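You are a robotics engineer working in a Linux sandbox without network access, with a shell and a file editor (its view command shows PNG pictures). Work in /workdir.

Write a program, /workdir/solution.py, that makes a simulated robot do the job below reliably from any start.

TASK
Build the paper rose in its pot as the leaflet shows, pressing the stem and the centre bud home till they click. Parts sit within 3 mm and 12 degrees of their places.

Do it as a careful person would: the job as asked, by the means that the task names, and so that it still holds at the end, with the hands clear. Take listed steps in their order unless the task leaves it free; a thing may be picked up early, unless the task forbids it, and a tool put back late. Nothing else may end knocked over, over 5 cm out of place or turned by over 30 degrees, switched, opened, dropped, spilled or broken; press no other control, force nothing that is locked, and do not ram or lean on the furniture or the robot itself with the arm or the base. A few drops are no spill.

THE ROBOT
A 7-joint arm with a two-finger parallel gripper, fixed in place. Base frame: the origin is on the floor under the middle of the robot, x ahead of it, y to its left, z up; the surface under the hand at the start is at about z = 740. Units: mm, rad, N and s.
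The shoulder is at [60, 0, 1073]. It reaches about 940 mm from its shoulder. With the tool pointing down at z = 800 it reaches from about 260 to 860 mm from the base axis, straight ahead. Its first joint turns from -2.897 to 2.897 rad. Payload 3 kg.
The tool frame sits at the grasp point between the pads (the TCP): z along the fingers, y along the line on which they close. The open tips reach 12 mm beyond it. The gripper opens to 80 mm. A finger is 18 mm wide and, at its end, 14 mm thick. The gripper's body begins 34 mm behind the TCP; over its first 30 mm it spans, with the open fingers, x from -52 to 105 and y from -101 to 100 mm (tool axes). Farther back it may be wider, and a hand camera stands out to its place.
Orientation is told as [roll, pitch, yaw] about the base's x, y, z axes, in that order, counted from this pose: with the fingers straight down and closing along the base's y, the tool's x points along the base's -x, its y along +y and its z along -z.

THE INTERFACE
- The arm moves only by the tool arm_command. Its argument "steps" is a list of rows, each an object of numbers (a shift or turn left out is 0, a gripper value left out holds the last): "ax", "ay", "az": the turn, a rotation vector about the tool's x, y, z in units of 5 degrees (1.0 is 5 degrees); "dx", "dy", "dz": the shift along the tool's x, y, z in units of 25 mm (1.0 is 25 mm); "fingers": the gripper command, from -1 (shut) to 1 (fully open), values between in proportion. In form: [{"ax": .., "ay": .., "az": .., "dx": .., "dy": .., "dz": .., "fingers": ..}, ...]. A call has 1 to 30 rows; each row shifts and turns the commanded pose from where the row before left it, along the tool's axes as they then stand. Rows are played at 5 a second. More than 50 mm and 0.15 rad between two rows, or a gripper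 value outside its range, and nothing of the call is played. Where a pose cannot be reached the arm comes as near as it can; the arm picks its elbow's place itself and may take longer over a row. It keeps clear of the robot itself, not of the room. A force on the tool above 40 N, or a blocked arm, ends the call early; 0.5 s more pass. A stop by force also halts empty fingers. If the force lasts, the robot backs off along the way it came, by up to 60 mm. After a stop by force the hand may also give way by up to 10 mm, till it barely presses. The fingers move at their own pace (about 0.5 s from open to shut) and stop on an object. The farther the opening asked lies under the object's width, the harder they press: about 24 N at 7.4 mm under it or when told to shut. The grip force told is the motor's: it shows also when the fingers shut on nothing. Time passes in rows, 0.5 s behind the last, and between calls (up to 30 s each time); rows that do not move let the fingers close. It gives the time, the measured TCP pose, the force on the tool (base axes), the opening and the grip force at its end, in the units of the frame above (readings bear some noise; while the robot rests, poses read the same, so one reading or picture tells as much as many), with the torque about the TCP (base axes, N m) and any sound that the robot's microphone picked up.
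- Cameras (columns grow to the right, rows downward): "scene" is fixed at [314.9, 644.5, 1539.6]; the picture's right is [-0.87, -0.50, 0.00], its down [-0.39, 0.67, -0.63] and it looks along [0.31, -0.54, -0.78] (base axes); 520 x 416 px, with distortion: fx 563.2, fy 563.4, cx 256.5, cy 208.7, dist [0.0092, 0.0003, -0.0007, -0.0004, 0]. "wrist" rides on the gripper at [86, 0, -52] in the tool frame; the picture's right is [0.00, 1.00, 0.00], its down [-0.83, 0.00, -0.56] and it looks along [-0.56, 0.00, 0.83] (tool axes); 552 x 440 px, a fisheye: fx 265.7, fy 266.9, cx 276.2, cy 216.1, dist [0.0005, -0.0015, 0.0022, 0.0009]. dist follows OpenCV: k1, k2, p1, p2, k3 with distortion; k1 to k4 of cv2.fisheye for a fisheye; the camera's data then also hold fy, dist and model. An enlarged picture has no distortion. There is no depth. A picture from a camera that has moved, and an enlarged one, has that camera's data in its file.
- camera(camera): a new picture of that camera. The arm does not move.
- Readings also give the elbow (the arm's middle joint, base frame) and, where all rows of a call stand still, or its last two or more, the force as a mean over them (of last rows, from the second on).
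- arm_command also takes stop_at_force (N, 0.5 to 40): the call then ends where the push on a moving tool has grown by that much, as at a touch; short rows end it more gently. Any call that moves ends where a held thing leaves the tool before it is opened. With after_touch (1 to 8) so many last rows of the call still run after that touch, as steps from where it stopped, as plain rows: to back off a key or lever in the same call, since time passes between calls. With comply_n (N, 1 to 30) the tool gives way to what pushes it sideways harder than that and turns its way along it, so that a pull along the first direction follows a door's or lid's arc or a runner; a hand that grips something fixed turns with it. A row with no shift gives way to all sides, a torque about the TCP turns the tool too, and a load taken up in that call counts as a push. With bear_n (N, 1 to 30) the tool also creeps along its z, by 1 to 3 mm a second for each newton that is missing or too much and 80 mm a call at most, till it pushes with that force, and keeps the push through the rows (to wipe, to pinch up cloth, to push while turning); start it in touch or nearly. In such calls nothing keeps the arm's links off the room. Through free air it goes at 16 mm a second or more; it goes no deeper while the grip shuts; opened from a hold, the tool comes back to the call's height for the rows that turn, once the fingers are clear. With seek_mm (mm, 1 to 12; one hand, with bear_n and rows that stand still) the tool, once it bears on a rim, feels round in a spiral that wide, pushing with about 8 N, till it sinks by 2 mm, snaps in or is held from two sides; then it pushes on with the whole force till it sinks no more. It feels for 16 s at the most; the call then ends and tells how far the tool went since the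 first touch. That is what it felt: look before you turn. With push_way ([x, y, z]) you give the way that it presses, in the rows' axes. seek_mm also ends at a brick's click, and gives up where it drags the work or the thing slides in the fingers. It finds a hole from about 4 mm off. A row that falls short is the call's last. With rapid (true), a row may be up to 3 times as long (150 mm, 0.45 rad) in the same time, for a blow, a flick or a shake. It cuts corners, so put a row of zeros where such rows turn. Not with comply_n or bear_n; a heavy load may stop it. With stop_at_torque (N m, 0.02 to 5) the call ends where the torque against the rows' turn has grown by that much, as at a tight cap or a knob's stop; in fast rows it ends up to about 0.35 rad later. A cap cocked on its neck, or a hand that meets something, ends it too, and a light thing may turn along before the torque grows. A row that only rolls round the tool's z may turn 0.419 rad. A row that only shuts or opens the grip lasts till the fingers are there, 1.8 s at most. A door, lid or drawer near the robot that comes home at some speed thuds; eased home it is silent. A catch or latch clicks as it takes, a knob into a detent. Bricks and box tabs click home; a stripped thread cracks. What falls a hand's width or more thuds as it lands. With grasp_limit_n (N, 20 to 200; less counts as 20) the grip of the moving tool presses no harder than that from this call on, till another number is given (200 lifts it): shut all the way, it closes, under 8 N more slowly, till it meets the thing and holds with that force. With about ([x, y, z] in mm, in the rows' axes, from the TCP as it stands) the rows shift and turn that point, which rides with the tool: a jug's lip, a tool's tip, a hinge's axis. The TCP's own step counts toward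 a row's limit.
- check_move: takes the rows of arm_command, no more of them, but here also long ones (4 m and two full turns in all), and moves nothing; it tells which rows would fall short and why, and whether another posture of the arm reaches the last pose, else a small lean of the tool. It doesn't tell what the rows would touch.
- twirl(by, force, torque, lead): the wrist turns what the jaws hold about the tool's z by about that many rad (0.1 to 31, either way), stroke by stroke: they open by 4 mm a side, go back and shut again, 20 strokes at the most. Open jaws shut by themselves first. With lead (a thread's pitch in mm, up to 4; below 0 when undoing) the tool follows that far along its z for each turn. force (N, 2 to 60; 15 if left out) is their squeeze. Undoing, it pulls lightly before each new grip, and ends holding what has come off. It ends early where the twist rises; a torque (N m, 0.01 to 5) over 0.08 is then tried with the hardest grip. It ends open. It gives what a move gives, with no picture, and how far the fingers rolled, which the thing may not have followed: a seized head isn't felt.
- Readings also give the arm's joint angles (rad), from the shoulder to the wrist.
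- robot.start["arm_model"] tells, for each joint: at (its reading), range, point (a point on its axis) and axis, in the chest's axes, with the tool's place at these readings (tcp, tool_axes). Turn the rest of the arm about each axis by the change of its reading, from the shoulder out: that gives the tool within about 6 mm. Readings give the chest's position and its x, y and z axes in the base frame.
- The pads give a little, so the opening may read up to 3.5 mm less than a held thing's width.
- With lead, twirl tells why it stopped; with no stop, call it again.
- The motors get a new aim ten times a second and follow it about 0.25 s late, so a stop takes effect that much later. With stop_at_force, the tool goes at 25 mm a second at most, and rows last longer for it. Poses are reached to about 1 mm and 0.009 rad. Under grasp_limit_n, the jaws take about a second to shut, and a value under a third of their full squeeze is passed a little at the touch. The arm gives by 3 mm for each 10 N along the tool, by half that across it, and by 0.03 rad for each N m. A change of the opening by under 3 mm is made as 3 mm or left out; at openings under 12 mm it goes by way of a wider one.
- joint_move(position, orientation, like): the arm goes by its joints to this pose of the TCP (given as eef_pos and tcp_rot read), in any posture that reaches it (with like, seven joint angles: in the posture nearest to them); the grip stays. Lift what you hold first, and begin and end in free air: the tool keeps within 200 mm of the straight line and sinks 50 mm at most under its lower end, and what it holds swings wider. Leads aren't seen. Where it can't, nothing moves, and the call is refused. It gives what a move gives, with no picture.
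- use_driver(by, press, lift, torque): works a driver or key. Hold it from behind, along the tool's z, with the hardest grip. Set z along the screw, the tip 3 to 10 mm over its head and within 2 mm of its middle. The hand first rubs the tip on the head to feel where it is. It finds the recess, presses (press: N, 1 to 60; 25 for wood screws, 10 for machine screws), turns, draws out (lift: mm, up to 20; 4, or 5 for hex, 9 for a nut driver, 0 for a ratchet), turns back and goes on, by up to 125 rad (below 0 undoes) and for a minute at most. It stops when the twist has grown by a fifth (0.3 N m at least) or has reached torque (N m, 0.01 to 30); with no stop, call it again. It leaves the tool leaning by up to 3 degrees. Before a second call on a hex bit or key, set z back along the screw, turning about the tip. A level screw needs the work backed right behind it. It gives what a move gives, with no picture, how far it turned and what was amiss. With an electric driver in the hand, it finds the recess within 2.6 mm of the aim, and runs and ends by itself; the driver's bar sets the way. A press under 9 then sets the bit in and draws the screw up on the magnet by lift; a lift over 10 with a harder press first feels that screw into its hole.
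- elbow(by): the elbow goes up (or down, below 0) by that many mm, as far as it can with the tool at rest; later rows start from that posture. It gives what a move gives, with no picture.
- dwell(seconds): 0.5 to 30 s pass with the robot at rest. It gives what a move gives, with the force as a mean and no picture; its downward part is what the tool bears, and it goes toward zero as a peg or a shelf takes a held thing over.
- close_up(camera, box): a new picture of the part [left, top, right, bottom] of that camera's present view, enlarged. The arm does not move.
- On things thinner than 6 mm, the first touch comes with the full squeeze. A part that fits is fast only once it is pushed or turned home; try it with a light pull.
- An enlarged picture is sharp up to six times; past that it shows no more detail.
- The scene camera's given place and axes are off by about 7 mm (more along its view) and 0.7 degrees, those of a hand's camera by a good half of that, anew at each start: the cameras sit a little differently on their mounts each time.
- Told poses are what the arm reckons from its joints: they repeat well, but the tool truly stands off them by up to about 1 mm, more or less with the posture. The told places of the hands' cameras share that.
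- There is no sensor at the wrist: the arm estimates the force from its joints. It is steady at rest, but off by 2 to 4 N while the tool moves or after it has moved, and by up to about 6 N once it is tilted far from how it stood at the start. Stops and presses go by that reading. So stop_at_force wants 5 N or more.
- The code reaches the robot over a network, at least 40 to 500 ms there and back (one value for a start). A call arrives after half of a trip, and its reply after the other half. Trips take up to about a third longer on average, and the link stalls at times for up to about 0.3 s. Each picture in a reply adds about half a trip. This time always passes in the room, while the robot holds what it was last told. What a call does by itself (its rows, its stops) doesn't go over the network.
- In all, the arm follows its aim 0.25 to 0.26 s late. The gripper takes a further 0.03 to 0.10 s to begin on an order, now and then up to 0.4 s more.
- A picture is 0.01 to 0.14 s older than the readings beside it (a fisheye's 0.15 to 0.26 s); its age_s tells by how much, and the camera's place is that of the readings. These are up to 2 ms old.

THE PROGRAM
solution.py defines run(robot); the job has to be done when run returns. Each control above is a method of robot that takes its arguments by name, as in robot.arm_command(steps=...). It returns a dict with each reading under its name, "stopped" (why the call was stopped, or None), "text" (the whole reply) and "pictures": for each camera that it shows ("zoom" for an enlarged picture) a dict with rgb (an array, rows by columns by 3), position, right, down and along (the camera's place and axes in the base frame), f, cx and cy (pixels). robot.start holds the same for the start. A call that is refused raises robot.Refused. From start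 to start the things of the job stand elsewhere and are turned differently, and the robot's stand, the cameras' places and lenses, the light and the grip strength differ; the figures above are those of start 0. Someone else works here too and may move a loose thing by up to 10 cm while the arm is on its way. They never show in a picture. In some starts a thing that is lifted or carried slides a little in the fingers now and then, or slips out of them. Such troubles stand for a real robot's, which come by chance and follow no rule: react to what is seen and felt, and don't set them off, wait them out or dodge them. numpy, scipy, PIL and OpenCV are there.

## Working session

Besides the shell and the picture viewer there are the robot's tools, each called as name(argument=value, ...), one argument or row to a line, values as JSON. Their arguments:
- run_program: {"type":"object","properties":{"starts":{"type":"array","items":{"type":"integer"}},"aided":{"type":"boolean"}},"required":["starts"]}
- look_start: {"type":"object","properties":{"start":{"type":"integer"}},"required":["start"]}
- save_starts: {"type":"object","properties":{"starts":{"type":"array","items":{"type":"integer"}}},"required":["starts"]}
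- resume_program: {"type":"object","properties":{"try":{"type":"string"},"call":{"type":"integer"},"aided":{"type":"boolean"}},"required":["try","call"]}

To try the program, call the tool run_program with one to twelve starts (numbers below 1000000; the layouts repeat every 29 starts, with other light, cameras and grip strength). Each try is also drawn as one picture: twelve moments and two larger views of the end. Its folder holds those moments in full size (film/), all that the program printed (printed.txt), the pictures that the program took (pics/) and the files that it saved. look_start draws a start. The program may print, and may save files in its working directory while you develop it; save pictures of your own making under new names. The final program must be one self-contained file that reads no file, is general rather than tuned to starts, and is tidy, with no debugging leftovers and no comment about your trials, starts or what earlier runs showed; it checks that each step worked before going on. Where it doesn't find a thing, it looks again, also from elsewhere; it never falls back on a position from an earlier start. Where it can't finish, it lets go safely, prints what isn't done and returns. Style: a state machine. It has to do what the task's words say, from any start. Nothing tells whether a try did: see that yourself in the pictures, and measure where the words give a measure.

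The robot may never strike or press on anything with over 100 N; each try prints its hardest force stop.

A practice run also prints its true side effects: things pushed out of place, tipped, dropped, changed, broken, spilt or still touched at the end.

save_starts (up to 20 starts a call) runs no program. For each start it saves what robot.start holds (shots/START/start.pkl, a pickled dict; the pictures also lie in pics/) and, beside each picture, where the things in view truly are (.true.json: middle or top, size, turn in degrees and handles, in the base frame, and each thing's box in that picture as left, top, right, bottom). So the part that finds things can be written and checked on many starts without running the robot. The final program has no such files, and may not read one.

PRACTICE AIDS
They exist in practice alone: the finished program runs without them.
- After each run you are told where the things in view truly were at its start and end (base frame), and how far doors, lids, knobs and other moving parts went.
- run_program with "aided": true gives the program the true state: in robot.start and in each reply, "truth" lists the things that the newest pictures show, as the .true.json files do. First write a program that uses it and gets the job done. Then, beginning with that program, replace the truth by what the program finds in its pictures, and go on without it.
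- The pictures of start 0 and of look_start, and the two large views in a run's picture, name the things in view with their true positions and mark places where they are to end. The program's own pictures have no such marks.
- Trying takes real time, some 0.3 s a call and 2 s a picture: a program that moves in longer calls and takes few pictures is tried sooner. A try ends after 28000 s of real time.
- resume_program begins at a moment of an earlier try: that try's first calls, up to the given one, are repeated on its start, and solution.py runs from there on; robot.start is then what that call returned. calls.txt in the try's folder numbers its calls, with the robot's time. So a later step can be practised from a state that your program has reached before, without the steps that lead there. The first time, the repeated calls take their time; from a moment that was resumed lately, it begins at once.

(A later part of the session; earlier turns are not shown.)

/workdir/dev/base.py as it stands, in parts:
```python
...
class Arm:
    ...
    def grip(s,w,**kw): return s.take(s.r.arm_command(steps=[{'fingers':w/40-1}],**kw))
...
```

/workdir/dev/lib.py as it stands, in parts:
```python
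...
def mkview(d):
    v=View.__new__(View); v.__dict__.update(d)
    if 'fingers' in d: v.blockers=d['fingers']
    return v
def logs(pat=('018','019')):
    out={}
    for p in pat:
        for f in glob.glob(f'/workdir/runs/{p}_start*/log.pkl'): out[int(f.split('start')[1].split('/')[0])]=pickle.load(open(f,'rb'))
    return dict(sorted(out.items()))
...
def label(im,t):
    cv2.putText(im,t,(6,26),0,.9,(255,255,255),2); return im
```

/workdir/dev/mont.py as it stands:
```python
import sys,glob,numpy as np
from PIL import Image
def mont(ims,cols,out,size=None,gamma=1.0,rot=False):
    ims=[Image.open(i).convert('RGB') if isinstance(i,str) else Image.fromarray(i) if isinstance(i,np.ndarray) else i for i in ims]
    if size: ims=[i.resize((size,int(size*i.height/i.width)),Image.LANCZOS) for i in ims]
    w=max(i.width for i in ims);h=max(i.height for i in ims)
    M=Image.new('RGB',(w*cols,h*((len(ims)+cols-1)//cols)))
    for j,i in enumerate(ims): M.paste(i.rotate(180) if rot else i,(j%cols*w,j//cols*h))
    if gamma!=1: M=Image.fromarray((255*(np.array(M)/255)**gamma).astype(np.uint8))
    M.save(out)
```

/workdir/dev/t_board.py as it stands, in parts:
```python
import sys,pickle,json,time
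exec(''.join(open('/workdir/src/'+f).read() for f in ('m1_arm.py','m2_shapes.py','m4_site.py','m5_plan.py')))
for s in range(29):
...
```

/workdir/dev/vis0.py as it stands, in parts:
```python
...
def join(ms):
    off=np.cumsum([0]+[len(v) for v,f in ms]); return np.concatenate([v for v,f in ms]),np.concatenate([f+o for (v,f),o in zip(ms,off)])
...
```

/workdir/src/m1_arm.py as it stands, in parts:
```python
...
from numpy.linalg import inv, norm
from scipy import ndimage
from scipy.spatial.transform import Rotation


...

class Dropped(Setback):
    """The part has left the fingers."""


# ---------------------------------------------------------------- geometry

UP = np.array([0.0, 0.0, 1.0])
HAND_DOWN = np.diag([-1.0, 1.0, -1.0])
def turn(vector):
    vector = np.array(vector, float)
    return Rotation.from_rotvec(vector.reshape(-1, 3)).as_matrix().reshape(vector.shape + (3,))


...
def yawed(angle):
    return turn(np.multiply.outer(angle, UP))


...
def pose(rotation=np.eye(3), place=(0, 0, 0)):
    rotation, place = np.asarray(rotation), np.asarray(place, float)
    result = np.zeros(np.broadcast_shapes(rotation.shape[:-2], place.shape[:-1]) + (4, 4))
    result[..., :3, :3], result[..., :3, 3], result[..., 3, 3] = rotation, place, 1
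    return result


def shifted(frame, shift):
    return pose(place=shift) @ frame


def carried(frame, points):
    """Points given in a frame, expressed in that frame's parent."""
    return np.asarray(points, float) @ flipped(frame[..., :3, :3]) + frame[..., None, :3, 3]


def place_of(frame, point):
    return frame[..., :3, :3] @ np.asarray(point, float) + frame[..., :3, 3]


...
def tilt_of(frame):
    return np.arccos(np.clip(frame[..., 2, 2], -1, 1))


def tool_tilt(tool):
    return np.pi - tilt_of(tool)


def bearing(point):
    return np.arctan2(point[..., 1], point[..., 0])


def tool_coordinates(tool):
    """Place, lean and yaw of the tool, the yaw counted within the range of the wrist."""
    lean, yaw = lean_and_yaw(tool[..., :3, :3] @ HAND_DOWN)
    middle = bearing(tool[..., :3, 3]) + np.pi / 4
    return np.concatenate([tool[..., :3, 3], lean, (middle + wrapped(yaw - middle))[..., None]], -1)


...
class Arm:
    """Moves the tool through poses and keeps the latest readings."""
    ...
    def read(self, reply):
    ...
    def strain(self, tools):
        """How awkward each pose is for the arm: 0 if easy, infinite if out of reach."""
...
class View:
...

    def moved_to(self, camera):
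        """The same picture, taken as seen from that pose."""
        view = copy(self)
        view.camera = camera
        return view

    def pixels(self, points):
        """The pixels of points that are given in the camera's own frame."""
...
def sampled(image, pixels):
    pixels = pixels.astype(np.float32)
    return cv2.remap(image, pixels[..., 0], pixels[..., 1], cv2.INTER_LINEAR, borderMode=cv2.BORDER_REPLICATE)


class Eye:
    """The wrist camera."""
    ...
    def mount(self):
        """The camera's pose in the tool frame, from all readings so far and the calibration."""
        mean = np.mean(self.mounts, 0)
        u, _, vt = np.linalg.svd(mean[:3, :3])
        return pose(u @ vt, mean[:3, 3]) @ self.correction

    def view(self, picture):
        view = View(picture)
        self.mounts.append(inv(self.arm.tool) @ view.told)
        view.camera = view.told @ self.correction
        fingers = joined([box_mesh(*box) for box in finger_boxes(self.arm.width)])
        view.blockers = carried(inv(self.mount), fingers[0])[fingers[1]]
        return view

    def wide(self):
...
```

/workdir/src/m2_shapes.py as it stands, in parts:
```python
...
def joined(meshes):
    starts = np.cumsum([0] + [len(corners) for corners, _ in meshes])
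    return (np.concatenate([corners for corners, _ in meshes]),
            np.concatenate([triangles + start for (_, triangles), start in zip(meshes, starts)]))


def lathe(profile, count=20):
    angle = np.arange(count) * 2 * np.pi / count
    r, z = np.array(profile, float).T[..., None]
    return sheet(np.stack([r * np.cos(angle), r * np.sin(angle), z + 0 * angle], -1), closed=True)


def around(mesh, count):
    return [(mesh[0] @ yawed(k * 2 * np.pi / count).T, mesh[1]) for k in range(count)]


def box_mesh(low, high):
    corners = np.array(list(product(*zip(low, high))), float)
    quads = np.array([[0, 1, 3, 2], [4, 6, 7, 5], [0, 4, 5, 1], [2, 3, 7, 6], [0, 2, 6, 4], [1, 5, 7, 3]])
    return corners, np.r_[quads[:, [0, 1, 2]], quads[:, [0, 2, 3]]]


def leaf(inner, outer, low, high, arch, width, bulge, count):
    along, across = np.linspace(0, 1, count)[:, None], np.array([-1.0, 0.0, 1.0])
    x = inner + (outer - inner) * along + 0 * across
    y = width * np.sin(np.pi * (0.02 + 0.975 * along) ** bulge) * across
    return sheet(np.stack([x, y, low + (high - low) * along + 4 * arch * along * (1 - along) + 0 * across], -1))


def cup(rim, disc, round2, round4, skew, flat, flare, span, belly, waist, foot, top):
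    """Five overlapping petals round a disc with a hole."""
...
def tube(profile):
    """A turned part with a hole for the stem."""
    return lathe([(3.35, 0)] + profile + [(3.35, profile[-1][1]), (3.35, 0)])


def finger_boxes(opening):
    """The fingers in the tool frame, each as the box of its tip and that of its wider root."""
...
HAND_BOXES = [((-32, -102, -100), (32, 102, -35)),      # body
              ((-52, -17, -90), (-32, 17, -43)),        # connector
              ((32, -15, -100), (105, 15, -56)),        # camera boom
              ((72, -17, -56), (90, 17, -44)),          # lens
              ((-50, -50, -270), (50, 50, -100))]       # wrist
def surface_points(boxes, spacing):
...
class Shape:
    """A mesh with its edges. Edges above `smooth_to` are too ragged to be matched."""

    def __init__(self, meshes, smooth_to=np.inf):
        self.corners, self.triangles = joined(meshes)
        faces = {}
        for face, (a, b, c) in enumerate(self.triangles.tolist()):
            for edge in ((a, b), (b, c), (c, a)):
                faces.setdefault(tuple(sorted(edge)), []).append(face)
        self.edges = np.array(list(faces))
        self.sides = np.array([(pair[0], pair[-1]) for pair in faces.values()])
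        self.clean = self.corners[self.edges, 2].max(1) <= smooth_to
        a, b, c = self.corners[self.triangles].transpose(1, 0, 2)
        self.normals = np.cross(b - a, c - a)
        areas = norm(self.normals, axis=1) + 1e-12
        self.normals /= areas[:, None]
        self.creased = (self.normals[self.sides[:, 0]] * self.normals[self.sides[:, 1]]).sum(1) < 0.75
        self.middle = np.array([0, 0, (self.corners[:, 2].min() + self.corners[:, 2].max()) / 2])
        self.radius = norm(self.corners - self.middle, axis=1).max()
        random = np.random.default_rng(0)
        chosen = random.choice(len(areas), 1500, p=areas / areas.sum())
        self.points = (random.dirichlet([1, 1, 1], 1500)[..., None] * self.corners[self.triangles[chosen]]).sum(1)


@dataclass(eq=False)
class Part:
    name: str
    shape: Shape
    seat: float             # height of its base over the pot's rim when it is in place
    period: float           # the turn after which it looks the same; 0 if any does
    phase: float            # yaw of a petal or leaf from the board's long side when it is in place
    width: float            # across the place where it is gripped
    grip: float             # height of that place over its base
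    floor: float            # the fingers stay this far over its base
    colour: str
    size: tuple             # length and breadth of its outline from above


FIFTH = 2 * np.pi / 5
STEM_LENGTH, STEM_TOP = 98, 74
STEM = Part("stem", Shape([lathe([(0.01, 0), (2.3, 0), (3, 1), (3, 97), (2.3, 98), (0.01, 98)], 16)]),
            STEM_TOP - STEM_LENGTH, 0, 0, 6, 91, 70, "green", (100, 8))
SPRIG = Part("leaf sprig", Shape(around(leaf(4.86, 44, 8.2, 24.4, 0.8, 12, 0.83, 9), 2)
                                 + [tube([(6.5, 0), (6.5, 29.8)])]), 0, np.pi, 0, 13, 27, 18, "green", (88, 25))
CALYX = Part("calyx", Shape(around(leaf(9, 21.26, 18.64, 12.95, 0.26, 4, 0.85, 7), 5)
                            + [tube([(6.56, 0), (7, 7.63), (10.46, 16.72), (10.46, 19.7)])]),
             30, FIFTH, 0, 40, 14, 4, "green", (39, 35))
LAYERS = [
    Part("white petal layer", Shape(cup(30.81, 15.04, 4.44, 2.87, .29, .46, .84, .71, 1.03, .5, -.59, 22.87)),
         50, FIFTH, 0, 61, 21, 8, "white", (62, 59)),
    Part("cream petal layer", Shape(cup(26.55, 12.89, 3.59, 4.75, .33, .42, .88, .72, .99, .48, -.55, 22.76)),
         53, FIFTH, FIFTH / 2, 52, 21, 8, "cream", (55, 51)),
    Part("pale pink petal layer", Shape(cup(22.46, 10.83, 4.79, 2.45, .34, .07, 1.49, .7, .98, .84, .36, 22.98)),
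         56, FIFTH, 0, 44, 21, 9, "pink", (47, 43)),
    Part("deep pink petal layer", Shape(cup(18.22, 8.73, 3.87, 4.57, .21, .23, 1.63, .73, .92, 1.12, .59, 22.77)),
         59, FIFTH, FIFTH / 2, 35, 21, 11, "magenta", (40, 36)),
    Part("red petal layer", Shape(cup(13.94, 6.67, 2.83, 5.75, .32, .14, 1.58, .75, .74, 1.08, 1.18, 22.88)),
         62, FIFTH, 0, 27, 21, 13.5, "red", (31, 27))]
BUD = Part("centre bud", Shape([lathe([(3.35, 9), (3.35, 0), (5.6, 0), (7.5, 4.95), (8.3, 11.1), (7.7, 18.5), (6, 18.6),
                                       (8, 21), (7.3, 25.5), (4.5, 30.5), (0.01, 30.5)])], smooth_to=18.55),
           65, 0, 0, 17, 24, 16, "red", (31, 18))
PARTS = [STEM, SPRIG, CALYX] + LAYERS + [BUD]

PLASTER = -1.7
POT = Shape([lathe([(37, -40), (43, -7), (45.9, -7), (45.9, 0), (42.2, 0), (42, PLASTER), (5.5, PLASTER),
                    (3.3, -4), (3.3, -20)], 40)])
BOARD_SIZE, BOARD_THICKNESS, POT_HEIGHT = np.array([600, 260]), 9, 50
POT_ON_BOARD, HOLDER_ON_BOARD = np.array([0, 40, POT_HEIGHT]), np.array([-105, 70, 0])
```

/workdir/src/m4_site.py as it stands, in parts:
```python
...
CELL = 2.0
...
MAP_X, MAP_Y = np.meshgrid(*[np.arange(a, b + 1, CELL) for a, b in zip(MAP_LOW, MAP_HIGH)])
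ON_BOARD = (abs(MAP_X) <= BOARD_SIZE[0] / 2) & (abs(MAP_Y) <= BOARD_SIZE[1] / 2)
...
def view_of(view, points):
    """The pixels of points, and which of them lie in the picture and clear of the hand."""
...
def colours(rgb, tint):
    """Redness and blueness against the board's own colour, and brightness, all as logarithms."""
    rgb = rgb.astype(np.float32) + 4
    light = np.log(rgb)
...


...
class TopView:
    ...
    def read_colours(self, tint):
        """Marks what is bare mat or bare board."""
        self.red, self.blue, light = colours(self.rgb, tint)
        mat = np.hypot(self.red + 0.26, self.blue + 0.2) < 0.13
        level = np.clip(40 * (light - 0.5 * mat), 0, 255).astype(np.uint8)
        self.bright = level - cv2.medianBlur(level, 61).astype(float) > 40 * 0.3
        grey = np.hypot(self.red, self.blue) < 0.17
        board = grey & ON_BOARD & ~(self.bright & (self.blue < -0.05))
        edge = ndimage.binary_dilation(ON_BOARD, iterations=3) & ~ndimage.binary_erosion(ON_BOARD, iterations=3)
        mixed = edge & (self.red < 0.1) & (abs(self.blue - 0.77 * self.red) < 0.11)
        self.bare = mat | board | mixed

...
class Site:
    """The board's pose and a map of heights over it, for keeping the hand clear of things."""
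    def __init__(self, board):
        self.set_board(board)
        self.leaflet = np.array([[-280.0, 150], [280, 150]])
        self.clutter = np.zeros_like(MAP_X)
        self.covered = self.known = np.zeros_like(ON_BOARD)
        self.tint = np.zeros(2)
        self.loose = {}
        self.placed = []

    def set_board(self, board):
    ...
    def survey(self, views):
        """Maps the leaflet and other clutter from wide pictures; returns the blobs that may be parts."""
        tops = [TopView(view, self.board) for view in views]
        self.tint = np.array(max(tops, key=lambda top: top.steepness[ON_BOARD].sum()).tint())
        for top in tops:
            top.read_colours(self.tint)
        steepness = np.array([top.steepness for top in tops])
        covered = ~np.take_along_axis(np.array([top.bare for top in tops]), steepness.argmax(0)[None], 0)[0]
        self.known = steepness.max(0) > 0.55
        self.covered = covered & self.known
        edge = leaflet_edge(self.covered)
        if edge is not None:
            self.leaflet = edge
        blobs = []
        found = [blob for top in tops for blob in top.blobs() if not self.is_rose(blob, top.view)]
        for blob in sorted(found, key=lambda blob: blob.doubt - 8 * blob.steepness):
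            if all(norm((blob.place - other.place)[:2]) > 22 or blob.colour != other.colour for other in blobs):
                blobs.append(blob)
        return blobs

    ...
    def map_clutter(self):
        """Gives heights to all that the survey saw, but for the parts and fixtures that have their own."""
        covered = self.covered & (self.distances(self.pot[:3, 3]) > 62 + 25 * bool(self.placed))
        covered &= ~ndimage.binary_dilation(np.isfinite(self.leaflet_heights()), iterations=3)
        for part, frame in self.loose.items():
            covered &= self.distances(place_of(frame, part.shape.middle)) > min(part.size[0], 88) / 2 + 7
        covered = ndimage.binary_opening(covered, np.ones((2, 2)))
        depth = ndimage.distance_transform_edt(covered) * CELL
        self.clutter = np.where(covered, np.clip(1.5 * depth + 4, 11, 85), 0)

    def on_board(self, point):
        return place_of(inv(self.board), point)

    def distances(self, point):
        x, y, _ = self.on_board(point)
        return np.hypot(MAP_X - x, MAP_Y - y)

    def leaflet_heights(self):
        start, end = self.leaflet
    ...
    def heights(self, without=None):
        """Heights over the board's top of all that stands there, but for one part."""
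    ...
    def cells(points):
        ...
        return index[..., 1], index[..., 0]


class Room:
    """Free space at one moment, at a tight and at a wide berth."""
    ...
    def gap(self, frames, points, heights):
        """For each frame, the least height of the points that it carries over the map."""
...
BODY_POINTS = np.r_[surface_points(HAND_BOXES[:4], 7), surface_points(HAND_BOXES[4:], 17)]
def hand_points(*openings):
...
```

```bash
cd /workdir/src; python - <<'EOF'
def sub(p,a,b,n=1):
    s=open(p).read(); assert s.count(a)>=1,(p,a); open(p,'w').write(s.replace(a,b))
sub('m1_arm.py','''class Dropped(Setback):
    """The part has left the fingers."""


''','')
sub('m1_arm.py','from scipy import ndimage\n','from scipy import ndimage\nfrom scipy.optimize import linear_sum_assignment\n')
sub('m1_arm.py','''    def moved_to(self, camera):''','''    def behind(self, mesh):
        """The same picture, with a mesh that may hide things in it."""
        view = copy(self)
        view.blockers = np.r_[self.blockers, self.local(mesh[0])[mesh[1]]]
        return view

    def moved_to(self, camera):''')
sub('m1_arm.py','''        fingers = joined([box_mesh(*box) for box in finger_boxes(self.arm.width)])
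        view.blockers = carried(inv(self.mount), fingers[0])[fingers[1]]
        return view
''','''        corners, triangles = joined([box_mesh(*box) for box in finger_boxes(self.arm.width)])
        return view.behind((carried(self.arm.tool, corners), triangles))
''')
s=open('m2_shapes.py').read()
s=s.replace('''    """A mesh with its edges. Edges above `smooth_to` are too ragged to be matched."""

    def __init__(self, meshes, smooth_to=np.inf):''','''    """A mesh with its edges. Only those between the `matched` heights are looked for in pictures."""

    def __init__(self, meshes, matched=(-np.inf, np.inf)):''')
s=s.replace('''        self.clean = self.corners[self.edges, 2].max(1) <= smooth_to
''','''        heights = self.corners[self.edges, 2]
        self.clean = ((heights >= matched[0]) & (heights <= matched[1])).all(1)
''')
s=s.replace('''self.corners[self.triangles[chosen]]).sum(1)
''','''self.corners[self.triangles[chosen]]).sum(1)
        self.points = np.r_[self.corners, self.points]

    def mesh_at(self, frame):
        return carried(frame, self.corners), self.triangles
''')
a=s.index('@dataclass(eq=False)\nclass Part'); b=s.index('PLASTER = -1.7')
s=s[:a]+'''@dataclass(eq=False)
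class Part:
    name: str
    shape: Shape
    colour: str
    size: tuple             # length and breadth of its outline from above
    seat: float             # height of its base over the pot's rim when it is in place
    width: float            # across the place where it is gripped
    grip: tuple             # that place, with the fingers closing along y
    floor: float            # the fingers stay this far over its base
    period: float = 0       # the turn after which it looks the same; 0 if any does
    phase: float = 0        # yaw of a petal or leaf from the board's long side when it is in place
    grip_turn: float = rad(15)      # the grip is as good after this turn about its axis


def layer(name, colour, size, seat, width, floor, phase, *petal):
    return Part(name + " petal layer", Shape(cup(*petal)), colour, size, seat, width, (0, 0, 21), floor,
                FIFTH, phase, FIFTH / 2)


FIFTH = 2 * np.pi / 5
STEM_LENGTH, STEM_TOP = 98, 74
STEM_MESH = lathe([(0.01, 0), (2.3, 0), (3, 1), (3, 72), (3, 97), (2.3, 98), (0.01, 98)], 16)
STEM_TIP = Shape([STEM_MESH], matched=(70, 99))
STEM = Part("stem", Shape([STEM_MESH]), "green", (100, 8), STEM_TOP - STEM_LENGTH, 6, (0, 0, 91), 70)
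SPRIG = Part("leaf sprig", Shape(around(leaf(4.86, 44, 8.2, 24.4, 0.8, 12, 0.83, 9), 2)
                                 + [tube([(6.5, 0), (6.5, 29.8)])]), "green", (88, 25), 0, 13, (0, 0, 25), 16, np.pi)
CALYX = Part("calyx", Shape(around(leaf(9, 21.26, 18.64, 12.95, 0.26, 4, 0.85, 7), 5)
                            + [tube([(6.56, 0), (7, 7.63), (10.46, 16.72), (10.46, 19.7)])]),
             "green", (39, 35), 30, 41, (5.5, 0, 14), 5, FIFTH, 0, FIFTH)
LAYERS = [
    layer("white", "white", (62, 59), 50, 61, 9, 0,
          30.81, 15.04, 4.44, 2.87, 0.29, 0.46, 0.84, 0.71, 1.03, 0.5, -0.59, 22.87),
    layer("cream", "cream", (55, 51), 53, 52, 10, FIFTH / 2,
          26.55, 12.89, 3.59, 4.75, 0.33, 0.42, 0.88, 0.72, 0.99, 0.48, -0.55, 22.76),
    layer("pale pink", "pink", (47, 43), 56, 44, 11, 0,
          22.46, 10.83, 4.79, 2.45, 0.34, 0.07, 1.49, 0.7, 0.98, 0.84, 0.36, 22.98),
    layer("deep pink", "magenta", (40, 36), 59, 35.5, 12.5, FIFTH / 2,
          18.22, 8.73, 3.87, 4.57, 0.21, 0.23, 1.63, 0.73, 0.92, 1.12, 0.59, 22.77),
    layer("red", "red", (31, 27), 62, 27.5, 14, 0,
          13.94, 6.67, 2.83, 5.75, 0.32, 0.14, 1.58, 0.75, 0.74, 1.08, 1.18, 22.88)]
BUD_PROFILE = [(3.35, 9), (3.35, 0), (5.6, 0), (7.5, 4.95), (8.3, 11.1), (7.7, 18.5), (6, 18.6), (8, 21), (7.3, 25.5),
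               (4.5, 30.5), (0.01, 30.5)]
BUD = Part("centre bud", Shape([lathe(BUD_PROFILE)], matched=(0, 18.55)), "red", (31, 18), 65, 17, (0, 0, 24), 17)
PARTS = [STEM, SPRIG, CALYX] + LAYERS + [BUD]

'''+s[b:]
s=s.replace("BOARD_SIZE, BOARD_THICKNESS, POT_HEIGHT = np.array([600, 260]), 9, 50","TABLE_TOP, BOARD_SIZE, BOARD_THICKNESS, POT_HEIGHT = 740, np.array([600, 260]), 9, 50")
open('m2_shapes.py','w').write(s)

p='m4_site.py'
sub(p,'''        self.red, self.blue, light = colours(self.rgb, tint)
        mat = np.hypot(self.red + 0.26, self.blue + 0.2) < 0.13
''','''        self.red, self.blue, light = colours(self.rgb, tint)
        grain = 3 * np.exp(-light)
        mat = np.hypot(self.red + 0.26, self.blue + 0.2) < 0.11 + grain
''')
sub(p,"grey = np.hypot(self.red, self.blue) < 0.17","grey = np.hypot(self.red, self.blue) < 0.13 + grain")
sub(p,'''        self.loose = {}
        self.placed = []
''','''        self.loose, self.placed = {}, {}
''')
sub(p,'''        steepness = np.array([top.steepness for top in tops])
        covered = ~np.take_along_axis(np.array([top.bare for top in tops]), steepness.argmax(0)[None], 0)[0]
        self.known = steepness.max(0) > 0.55
        self.covered = covered & self.known
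''','''        steep = np.array([top.steepness > 0.55 for top in tops])
        self.covered = steep.any(0) & ~(steep & [top.bare for top in tops]).any(0)
''')
sub(p,"self.covered = self.known = np.zeros_like(ON_BOARD)","self.covered = np.zeros_like(ON_BOARD)")
sub(p,'''        for part, frame in self.loose.items():
            if part is not without:
                self.draw(heights, part, frame)
        for part in self.placed:
            self.draw(heights, part, self.home(part))
        return heights.astype(np.float32)

    def draw(self, heights, part, frame):
        points = carried(inv(self.board) @ frame, np.r_[part.shape.points, part.shape.corners])
        np.maximum.at(heights, self.cells(points), points[:, 2])

    def home(self, part):
        return self.pot @ pose(yawed(part.phase), part.seat * UP)
''','''        for part, frame in {**self.loose, **self.placed}.items():
            if part is not without:
                points = carried(inv(self.board) @ frame, part.shape.points)
                np.maximum.at(heights, self.cells(points), points[:, 2])
        return heights.astype(np.float32)

    def levels(self, point, radius):
        """The lowest and the highest bare surface within that radius of the point."""
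        on_board = ON_BOARD[self.distances(point) < radius]
        return self.board[2, 3] - BOARD_THICKNESS * np.array([not on_board.all(), not on_board.any()])

    def mouth(self):
        """Where the next part begins to go on: the stem's tip, or the hole in the pot."""
        if self.placed:
            return place_of(self.placed[STEM], STEM_LENGTH * UP)
        return self.pot[:3, 3] - 4 * UP

    def home(self, part):
        return pose(self.pot[:3, :3] @ yawed(part.phase), np.r_[self.mouth()[:2], self.pot[2, 3] + part.seat])

    def rose(self, without=()):
        """The mesh of the pot and of what is in place on it."""
        return joined([POT.mesh_at(self.pot)] + [part.shape.mesh_at(frame) for part, frame in self.placed.items()
                                                 if part not in without])

    def rose_points(self):
        return np.concatenate([carried(self.pot, POT.corners)]
                              + [carried(frame, part.shape.points[:900]) for part, frame in self.placed.items()])
''')
EOF
cat >> m5_plan.py <<'EOF'


# ---------------------------------------------------------------- grips

GAPE, APPROACH = 11, 40


def box_gaps(tools, points, boxes):
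    """For each tool pose, the least distance of the points from boxes that ride on the tool."""
    low, high = np.array(boxes, np.float32).transpose(1, 0, 2)[:, :, None]
    gaps = []
    for frame in inv(tools):
        local = carried(frame, points).astype(np.float32)
        gaps.append((np.maximum(np.maximum(low - local, local - high), 0) ** 2).sum(-1).min())
    return np.sqrt(gaps)


def all_grips(part, camera):
    """Poses of the tool in the part's frame for all ways to grip it, how poor each is, and a number that
    grips of the same direction share."""
    turns = np.arange(0, (2 if part.grip[0] else 1) * np.pi - 0.01, part.grip_turn)
    grid = np.meshgrid(turns, rad(np.arange(-180, 180, 10)), [0, np.pi], np.arange(-6, 7, 2.0),
                       np.arange(1, 10.1, 1.0), indexing="ij")
    turned, pitch, flip, aside, ahead = (values.ravel() for values in grid)
    rotations = yawed(turned) @ turn(np.outer(pitch, [0, 1, 0])) @ HAND_DOWN @ yawed(flip)
    grips = pose(rotations, yawed(turned) @ part.grip) @ pose(place=-np.c_[aside, 0 * aside, ahead])
    cost = 15 / (9 - abs(aside)) + 15 / (12 - ahead) + 2 * (pitch / rad(30)) ** 2
    if part in (STEM, BUD):
        sight = place_of(grips, camera) - part.grip
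        cost += 100 * np.maximum(sight[:, 2] / norm(sight, axis=1) - 0.7, 0)
    return grips, cost, np.arange(len(grips)) // grid[0][0, 0, 0].size


class Planner:
    """Chooses how to grip a part, how to hold it over the stem, and where to put it down."""

    def __init__(self, arm, eye, site):
        self.arm, self.eye, self.site = arm, eye, site

    def picks(self, part, frame, for_threading):
        """Grips that are clear and in reach where the part lies, the best first, with their costs."""
        grips, cost, direction = all_grips(part, self.eye.mount[:3, 3])
        cost += 2 * (tool_tilt(frame @ grips) / rad(25)) ** 2
        keep = tool_tilt(frame @ grips) < rad(56)
        if for_threading:
            keep &= carried(grips, [[-9, 0, 12], [9, 0, 12]])[..., 2].min(1) > part.floor - 0.01
            keep &= tool_tilt(grips) < rad(101)
        grips, cost, direction = grips[keep], cost[keep], direction[keep]
        room, opening = Room(self.site, part), min(part.width + GAPE, 80)
        tips = surface_points(finger_boxes(opening)[::2] + finger_boxes(part.width)[::2], 5)
        gaps = room.gap(frame @ grips, tips[tips[:, 2] > 5], room.tight)
        cost += np.where(gaps > 0.9, 4 / np.maximum(gaps, 0.9), np.inf)

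        chosen, tried = [], np.zeros(direction.max(initial=0) + 1, int)
        for index in np.argsort(cost)[:np.isfinite(cost).sum()]:
            if tried[direction[index]] < 12 and len(chosen) < 160:
                own = box_gaps(grips[index][None], part.shape.points[:700], HAND_BOXES + finger_boxes(part.width + 3))
                tried[direction[index]] += 12 if own[0] > 0.3 else 1
                chosen += [index] * int(own[0] > 0.3)
        grips, cost = grips[chosen], cost[chosen]
        tools = frame @ grips
        gaps = np.min([np.minimum(room.gap(tools @ pose(place=-back * UP), BODY_POINTS, room.tight) - 4,
                                  room.gap(tools @ pose(place=-back * UP), hand_points(opening), room.tight))
                       for back in (0, 10, 20, APPROACH)], 0)
        cost += np.where(gaps > 0.5, 0, np.inf) + 0.3 * np.maximum(20 - room.gap(tools, BODY_POINTS, room.wide), 0)
        cost += np.maximum(self.arm.strain(tools), self.arm.strain(shifted(tools, 45 * UP)))
        order = np.argsort(cost)[:np.isfinite(cost).sum()]
        return grips[order], cost[order]

    def mountings(self, part, grips):
        """For each grip, the tool's poses with the part at the mouth in each of its right turns, and their costs."""
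        yaws = part.phase + np.arange(0, 2 * np.pi - 0.01, part.period or rad(20))
        tools = pose(self.site.pot[:3, :3] @ yawed(yaws), self.site.mouth()) @ grips[:, None]
        flat, room = tools.reshape(-1, 4, 4), Room(self.site, STEM)
        low = shifted(flat, -(22 if part is STEM else 8) * UP)
        cost = np.where(room.gap(low, BODY_POINTS, room.tight) > 5, 0, np.inf)
        cost += 0.2 * np.maximum(25 - room.gap(low, BODY_POINTS, room.wide), 0)
        clear = np.isfinite(cost)
        cost[clear] += np.max([self.arm.strain(shifted(flat[clear], rise * UP)) for rise in (-10, 60)], 0)
        cost += 1.5 * abs(tool_coordinates(flat)[:, 6] - bearing(flat[:, :3, 3]))
        return tools, cost.reshape(tools.shape[:2])

    def grips(self, part, frame):
        """Grips with which the part can go straight on to the stem, the best first; else any that lift it."""
        grips, cost = self.picks(part, frame, True)
        grips, cost = grips[:50], cost[:50]
        if len(grips):
            cost = cost + self.mountings(part, grips)[1].min(1)
        if np.isfinite(cost).any():
            return grips[np.argsort(cost)[:np.isfinite(cost).sum()]]
        return self.picks(part, frame, False)[0]

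    def depth(self, part, tool):
        """How far the tool can sink from that pose at the mouth before the hand comes near the rose."""
        depths = np.arange(0, self.site.mouth()[2] - self.site.home(part)[2, 3] - (3.4 if part is BUD else 1.5), 0.5)
        tools, room = shifted(tool, -np.outer(depths, UP)), Room(self.site, STEM)
        boxes = HAND_BOXES + finger_boxes(part.width - 2) + finger_boxes(part.width + 6)
        clear = (box_gaps(tools, self.site.rose_points(), boxes) > 1.2) & (room.gap(tools, BODY_POINTS, room.tight) > 4)
        return depths[max(np.argmin(np.r_[clear, False]) - 1, 0)]

    def put_downs(self, part, hold):
        """Tool poses that set the held part on a free spot of the board, the most upright first."""
        room = Room(self.site)
        free = ndimage.distance_transform_edt(room.bare == 0)[::8, ::8] * CELL
        spots = carried(self.site.board, np.stack([MAP_X, MAP_Y, 0 * MAP_X], -1)[::8, ::8])
        merit = np.minimum(free, 75) - 0.15 * abs(norm(spots[..., :2], axis=-1) - 580)
        spots = spots.reshape(-1, 3)[np.argsort(-merit, axis=None)[:24:4]]
        pitches = turn(np.outer(rad(np.arange(-60, 61, 5)), [0, 1, 0]))
        rotations = (yawed(rad(np.arange(0, 360, 30)))[:, None] @ pitches @ HAND_DOWN).reshape(-1, 3, 3)
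        frames = pose(rotations) @ hold
        feet = place_of(frames, part.shape.middle)
        feet[:, 2] = carried(frames, part.shape.corners)[..., 2].min(1)
        tools = pose(rotations, spots[:, None] - feet).reshape(-1, 4, 4)
        cost = 60 * tilt_of(tools @ hold) + 5 * tool_tilt(tools)
        clear = room.gap(tools, BODY_POINTS, room.tight) > 6
        clear &= room.gap(tools, surface_points(finger_boxes(min(part.width + GAPE, 80)), 5), room.tight) > 1
        tools, cost = tools[clear], cost[clear] + self.arm.strain(tools[clear])
        return tools[np.argsort(cost)[:np.isfinite(cost).sum()]]
EOF
cd ../dev; cat > t_plan.py <<'EOF'
from lib import *
from multiprocessing import Pool
A=logs(); R=pickle.load(open('loc.pkl','rb'))
class Rb: start=pickle.load(open('/workdir/shots/0/start.pkl','rb'))
def job(s):
    L=A[s]; site=Site(L['board']); site.survey([mkview(d) for d in L['over']]); arm=Arm(Rb); eye=Eye(arm); pl=Planner(arm,eye,site)
    site.loose={p:shifted(R[s][p.name][0],.5*UP) for p in PARTS[1:]}; site.loose[STEM]=site.board@pose(place=HOLDER_ON_BOARD); site.map_clutter(); o=[]
    t0=time.time()
    for p in PARTS:
        F=site.loose[p]; g=pl.grips(p,F)
        if not len(g): o.append(p.name[:3]+' NONE')
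        else:
            T,c=pl.mountings(p,g[:1]); t=T[0,c[0].argmin()]; pk=F@g[0]; ct=place_of(inv(g[0]),p.grip)
            o.append('%s n%d p%+d t%+d(%.0f,%.0f) c%.0f d%.1f'%(p.name[:3],len(g),np.degrees(tool_tilt(pk))*np.sign(pk[2,0]),np.degrees(tool_tilt(t))*np.sign(t[2,0]),ct[0],ct[2],c.min(),pl.depth(p,t)))
        del site.loose[p]; site.placed[p]=site.home(p)
    print(s,' | '.join(o),'%.1fs'%(time.time()-t0),flush=True)
    im=cv2.applyColorMap(np.clip(np.sqrt(site.heights()+9)*20,0,255).astype(np.uint8),cv2.COLORMAP_TURBO)[...,::-1]; return np.ascontiguousarray(im[::-1][60:400])
with Pool(2) as P: ims=P.map(job,list(A),1)
mont(ims[:12],3,'../pics/a.png',size=560)
EOF
OMP_NUM_THREADS=1 OPENBLAS_NUM_THREADS=1 python t_plan.py
```

```text
0 ste n50 p+0 t+0(0,1) c0 d18.0 | lea n50 p+0 t+0(0,4) c0 d62.5 | cal n50 p+10 t+9(-10,3) c0 d42.0 | whi n50 p+0 t+0(0,1) c0 d22.0 | cre n50 p+0 t+0(0,1) c0 d10.0 | pal n32 p+0 t+0(0,2) c0 d8.0 | dee n50 p+0 t+0(0,4) c0 d6.5 | red n9 p+19 t+20(0,8) c0 d5.5 | cen n2 p+7 t+89(-2,10) c3 d4.5 4.6s
1 ste n50 p+0 t+0(0,1) c0 d18.0 | lea n50 p+9 t+9(0,5) c0 d63.5 | cal n50 p+0 t+0(4,3) c0 d42.0 | whi n47 p+0 t+0(0,1) c0 d22.0 | cre n50 p+0 t+0(0,1) c0 d10.0 | pal n40 p+0 t+0(0,2) c0 d8.0 | dee n50 p+0 t+0(0,4) c0 d6.5 | red n50 p+0 t+0(0,5) c0 d5.0 | cen n44 p+0 t+0(0,5) c0 d4.5 6.3s
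2 ste n50 p-9 t-9(0,1) c0 d18.0 | lea n50 p+0 t+0(0,4) c0 d62.5 | cal n17 p-10 t-9(-10,7) c0 d42.0 | whi n50 p+0 t+0(0,1) c0 d22.0 | cre n50 p+1 t+0(0,1) c0 d10.0 | pal n50 p+0 t+0(0,2) c0 d8.0 | dee n40 p+0 t+0(0,4) c0 d6.5 | red n36 p+0 t+0(0,5) c0 d5.0 | cen NONE 4.5s
4 ste n50 p+0 t+0(0,1) c0 d18.0 | lea n50 p+0 t+0(0,4) c0 d62.5 | cal n50 p+0 t+0(-4,3) c0 d42.0 | whi n44 p+0 t+0(0,1) c0 d22.0 | cre n50 p+0 t+0(0,1) c0 d10.0 | pal n50 p+0 t+0(0,2) c0 d8.0 | dee n50 p-20 t-19(2,6) c1 d7.5 | red n50 p+0 t+0(0,5) c0 d5.0 | cen NONE 5.1s
5 ste n50 p+0 t+0(0,1) c0 d18.0 | lea n50 p+0 t+0(0,4) c0 d62.5 | cal n50 p+0 t+0(-10,3) c0 d42.0 | whi n50 p+8 t-20(-0,3) c0 d22.0 | cre n50 p+0 t+0(0,1) c0 d10.0 | pal n43 p+0 t+0(0,2) c0 d8.0 | dee n44 p+0 t+0(0,4) c0 d6.5 | red n19 p-9 t-9(0,7) c1 d5.5 | cen n1 p-4 t-89(2,8) c9 d4.5 4.9s
8 ste n50 p+0 t+0(0,1) c0 d18.0 | lea n11 p-20 t-20(0,6) c0 d66.5 | cal n50 p+0 t+0(-4,3) c0 d42.0 | whi n50 p+0 t+0(0,1) c0 d22.0 | cre n50 p+0 t+0(0,1) c0 d10.0 | pal n45 p+0 t+0(0,2) c0 d8.0 | dee n50 p+0 t+0(0,4) c0 d6.5 | red n10 p-12 t+49(-4,8) c3 d7.0 | cen n6 p+29 t-59(-6,10) c2 d0.0 5.6s
10 ste n50 p+0 t+0(0,1) c0 d18.0 | lea n3 p+20 t-89(2,10) cinf d42.0 | cal n50 p+0 t+0(0,3) c0 d42.0 | whi n46 p+0 t+0(0,1) c0 d22.0 | cre n50 p+0 t+0(0,1) c0 d10.0 | pal n46 p+0 t+0(0,2) c0 d8.0 | dee n17 p-9 t-9(-0,5) c0 d6.0 | red n50 p+9 t+9(-0,7) c0 d5.5 | cen NONE 4.9s
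11 ste n50 p+0 t+0(0,1) c0 d18.0 | lea n50 p+0 t+0(0,4) c0 d62.5 | cal n50 p+0 t+0(-10,3) c0 d42.0 | whi n50 p+0 t+0(0,1) c0 d22.0 | cre n42 p+18 t-19(0,4) c0 d11.0 | pal NONE | dee n50 p+0 t+0(0,4) c0 d6.5 | red n3 p+10 t+9(0,7) c0 d5.5 | cen n2 p+46 t-39(-4,8) c2 d0.5 4.7s
12 ste n50 p-9 t-9(0,1) c0 d18.0 | lea n2 p-29 t-29(2,6) c2 d69.5 | cal n27 p-9 t-9(-10,7) c0 d42.0 | whi n45 p-6 t-29(0,4) c1 d22.0 | cre n50 p+0 t+0(0,1) c0 d10.0 | pal n50 p+0 t+0(0,2) c0 d8.0 | dee n50 p+0 t+0(0,4) c0 d6.5 | red n50 p+0 t+0(0,5) c0 d5.0 | cen n4 p+32 t+119(-4,9) cinf d0.0 4.9s
16 ste n50 p-9 t-9(0,1) c0 d18.0 | lea n50 p+0 t+0(0,4) c0 d62.5 | cal n17 p-20 t-20(-9,9) c0 d42.0 | whi n50 p+0 t+0(0,1) c0 d22.0 | cre n48 p+16 t-20(-0,4) c0 d11.0 | pal n50 p+0 t+0(0,2) c0 d8.0 | dee n50 p+0 t+0(0,4) c0 d6.5 | red n50 p+0 t+0(0,5) c0 d5.0 | cen n2 p-10 t-89(2,10) c7 d4.5 4.6s
18 ste n50 p+0 t+0(0,1) c0 d18.0 | lea n36 p+9 t+9(0,6) c1 d65.0 | cal n36 p+0 t+0(0,3) c0 d42.0 | whi n50 p+0 t+0(0,1) c0 d22.0 | cre n28 p+20 t-20(-0,4) c0 d11.0 | pal n50 p+0 t+0(0,2) c0 d8.0 | dee n50 p+9 t+9(0,5) c0 d8.5 | red n50 p+0 t+0(0,5) c0 d5.0 | cen NONE 4.4s
19 ste n50 p+0 t+0(0,1) c0 d18.0 | lea n50 p+0 t+0(0,5) c0 d63.5 | cal n50 p+0 t+0(4,3) c0 d42.0 | whi n50 p+0 t+0(0,1) c0 d22.0 | cre n10 p-19 t-19(0,4) c0 d13.0 | pal n48 p+0 t+0(0,2) c0 d8.0 | dee n50 p+0 t+0(0,4) c0 d6.5 | red n9 p-2 t-59(4,7) c2 d5.5 | cen n3 p-22 t-109(4,8) cinf d0.0 4.5s
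26 ste n25 p-20 t-20(0,1) c0 d18.0 | lea n45 p-10 t-9(-0,5) c0 d63.5 | cal n15 p-9 t-9(-10,7) c0 d42.0 | whi n50 p-9 t-10(-0,2) c0 d22.0 | cre n50 p-10 t-9(-0,3) c0 d11.0 | pal n50 p-10 t-9(0,4) c0 d10.5 | dee n16 p-10 t-9(2,5) c0 d7.0 | red n50 p-9 t-9(0,7) c0 d7.5 | cen n4 p+8 t-80(4,9) c3 d5.5 4.5s
28 ste n50 p-9 t-9(0,1) c0 d18.0 | lea NONE | cal n10 p-20 t-20(-9,9) c0 d42.0 | whi n50 p+0 t+0(0,1) c0 d22.0 | cre n28 p+0 t+0(0,1) c0 d10.0 | pal n1 p+0 t+0(0,2) c0 d8.0 | dee n27 p-10 t-9(-0,5) c0 d6.0 | red n50 p+0 t+0(0,5) c0 d5.0 | cen n2 p+2 t+89(-2,9) c4 d4.5 4.4s
```

View /workdir/pics/a.png

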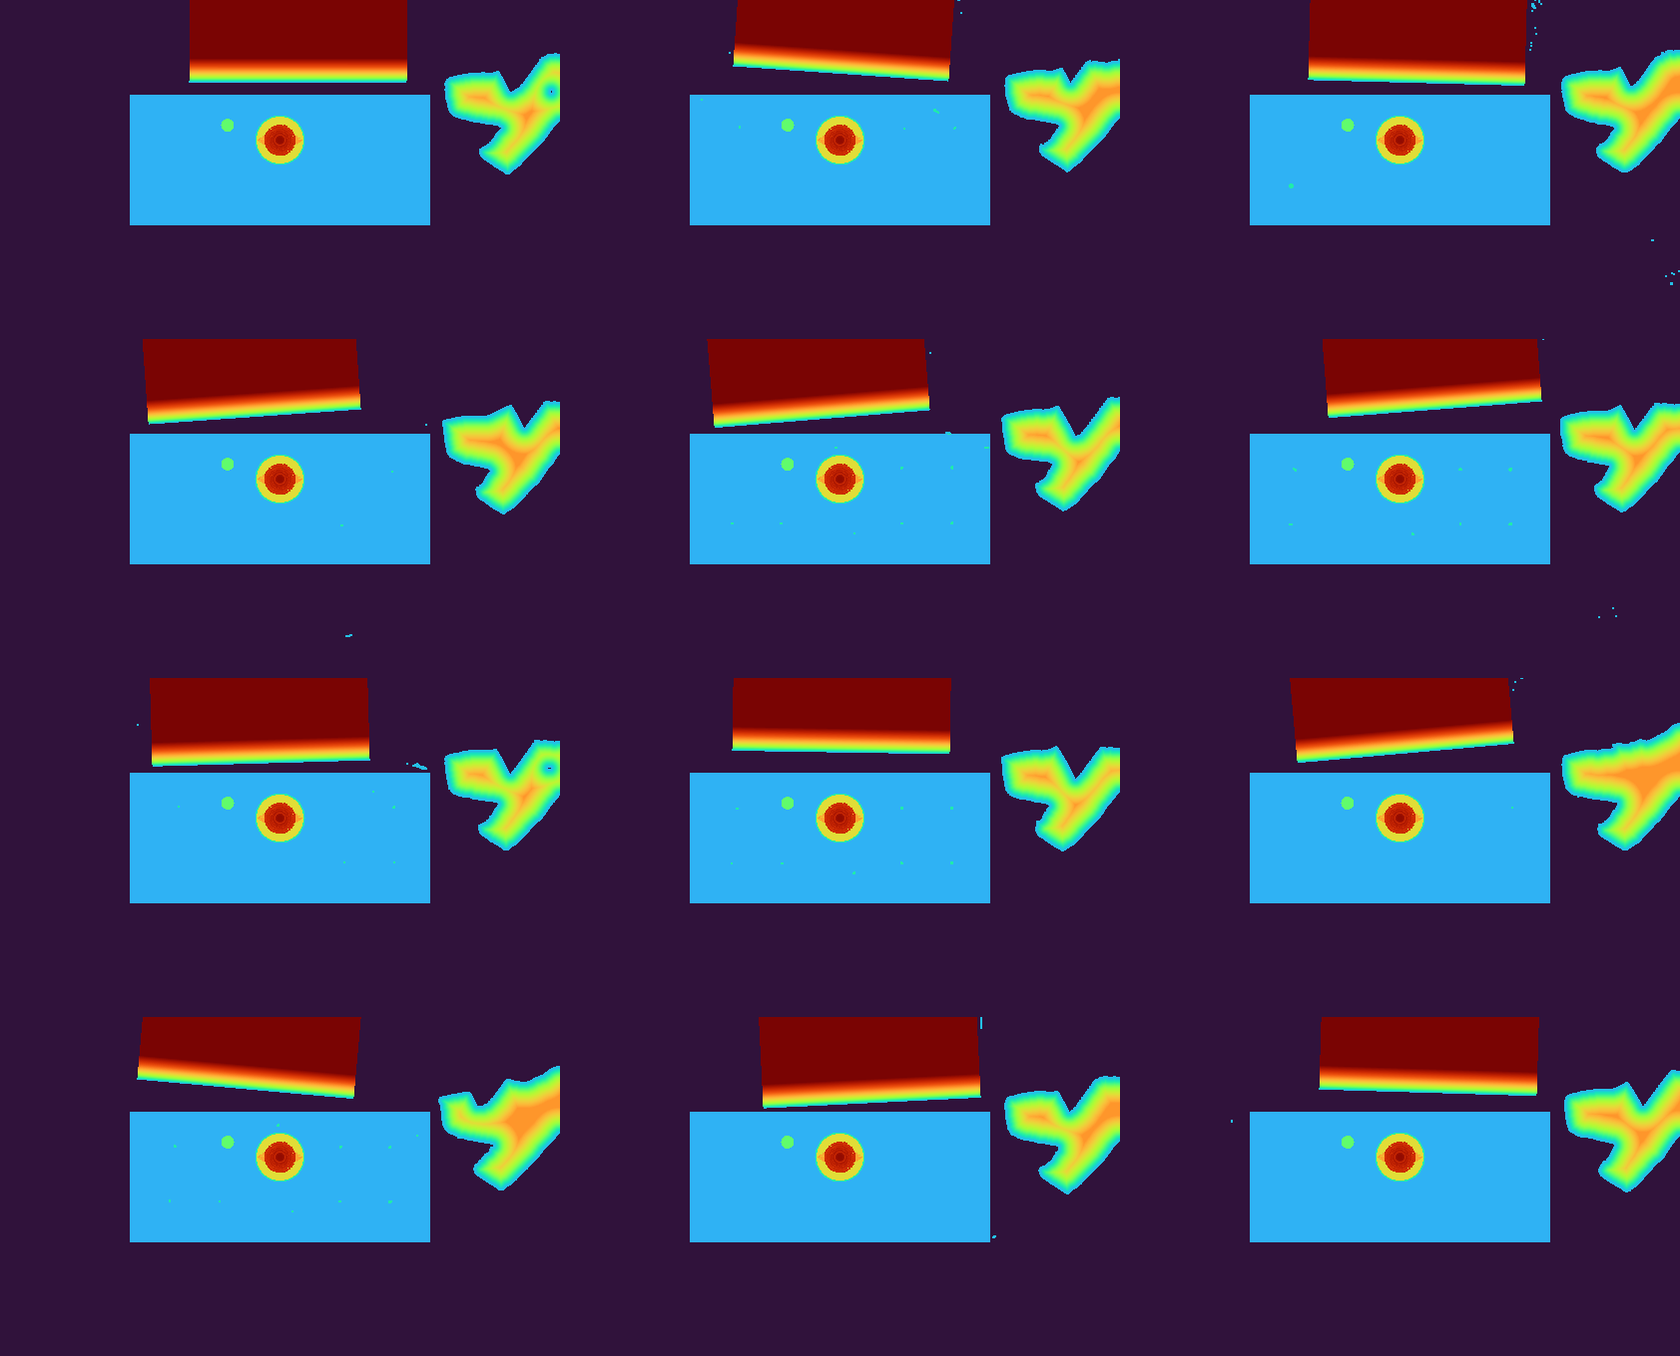

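```bash
cd /workdir/dev; cat > t_peg.py <<'EOF'
from lib import *
H=pickle.load(open('corr.pkl','rb')); A=logs(); ims=[]
for s in (5,11,16,4):
    L=A[s]; B=L['board']; views=[mkview(d) for d in L['over']]; views=[v.moved_to(v.camera@H[s]) for v in views]
    x,y=np.meshgrid(np.arange(-310,310,.7),np.arange(140,-140,-.7)); P=carried(B,np.stack([x,y,0*x+8],-1)); acc=0;w=0
    for v in views:
        px,seen=view_of(v,P); r=v.camera[:3,3]-P; st=(seen*r[...,2]/norm(r,axis=-1))[...,None]**40; acc=acc+sampled(v.rgb,px)*st; w=w+st
    im=(acc/(w+1e-30)).astype(np.uint8); ims.append(im)
    r,b,l=colours(cv2.GaussianBlur(im,(0,0),1),(0,0)); m=(r-np.median(r)>.1)&(b-np.median(b)<-.3); lab,n=ndimage.label(m)
    print(s,[(round(x[lab==k].mean()),round(y[lab==k].mean()),int((lab==k).sum()*.49)) for k in range(1,n+1) if 15<(lab==k).sum()<800])
mont(ims,2,'../pics/a.png',gamma=.7)
EOF
python t_peg.py
```

```text
5 [(-205, 55, 11), (-214, -51, 34), (-84, -114, 106), (-88, -130, 136), (-101, -128, 30)]
11 [(-205, 56, 22)]
16 [(127, 56, 8), (225, 56, 12)]
4 [(-206, 57, 34), (123, 57, 11), (226, 56, 10), (8, 1, 321)]
```

View /workdir/pics/a.png

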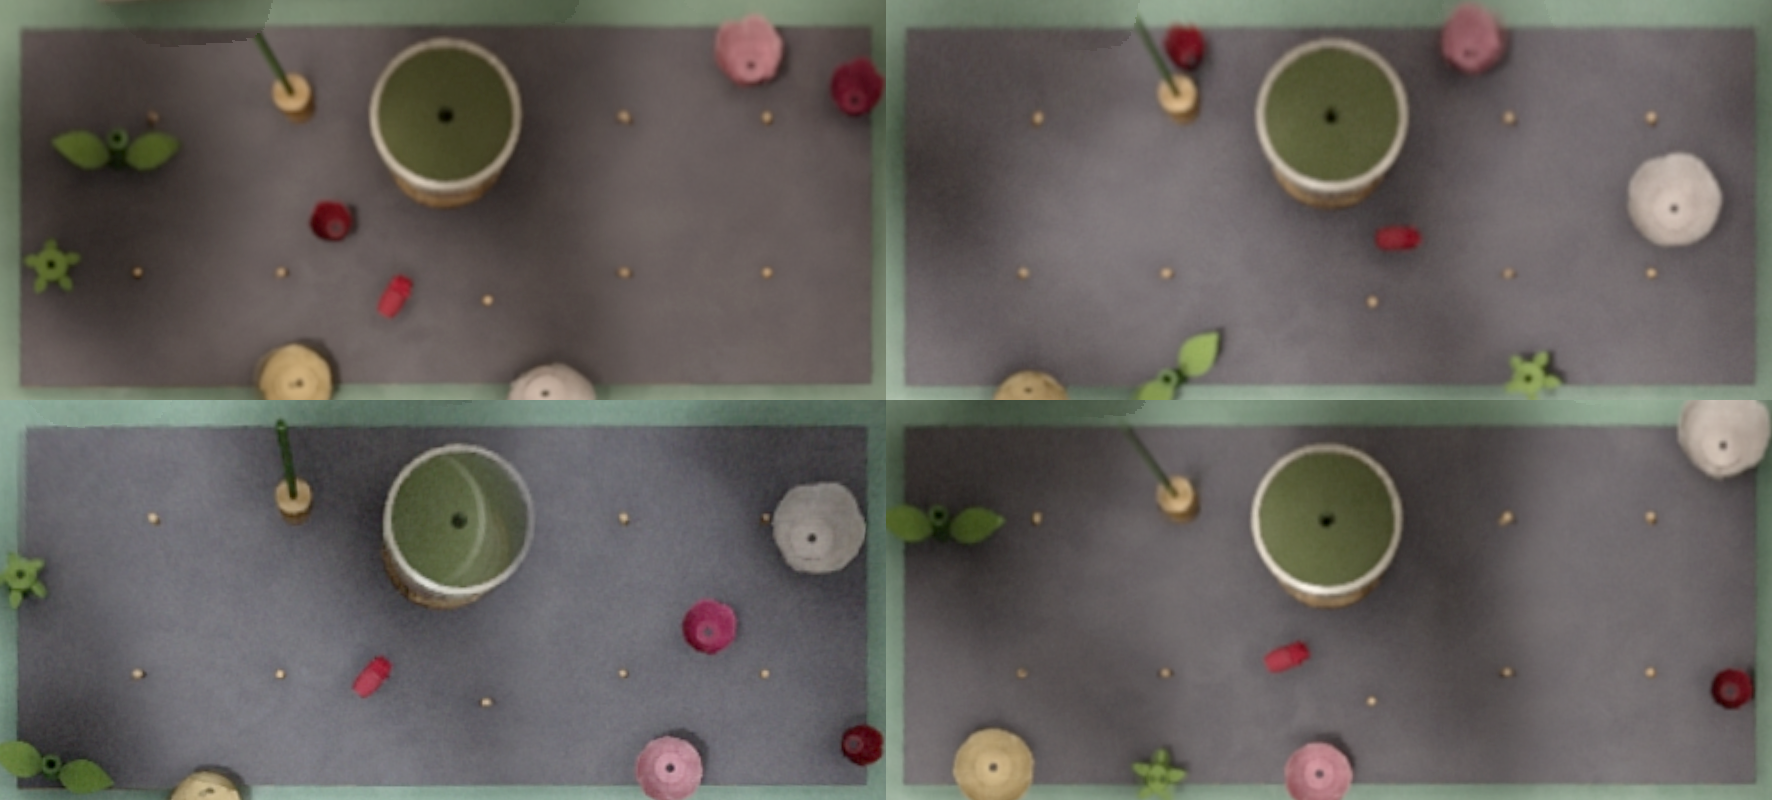

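```bash
cd /workdir/dev; cat > t_peg2.py <<'EOF'
from lib import *
H=pickle.load(open('corr.pkl','rb')); A=logs()
PEGS=[(-205,58),(125,58),(225,58),(-215,-50),(-115,-50),(125,-50),(225,-50),(30,-70)]
P=Shape([lathe([(2.7,-6),(2.7,0),(.01,0)])],matched=(-1,1))
for s,L in A.items():
    for name in ['pot0']+[p.name for p in PARTS]:
        views=[mkview(d) for d in L[name]]; views=[v.moved_to(v.camera@H[s]) for v in views]
        for g in PEGS:
            c=place_of(L['board'],(*g,8))
            if all(((v.pixels(v.local(c))>40)&(v.pixels(v.local(c))<v.size-40)).all() for v in views):
                f=Fit(P,pose(place=c),views,[3,3,3,1e-3,1e-3,1e-3],reach=4)
                if f.quality>.7: print(s,g,place_of(inv(L['board']),f.frame[:3,3]).round(1),round(f.quality,2))
EOF
python t_peg2.py | head -30
```

```text
1 (125, -50) [124.5 -49.1   6.7] 0.94
1 (30, -70) [ 28.7 -70.   12.6] 0.8
8 (30, -70) [ 29.4 -69.8   5.9] 0.92
26 (125, 58) [122.8  58.9   6.7] 0.94
28 (30, -70) [ 30.6 -70.7   5. ] 0.92
```

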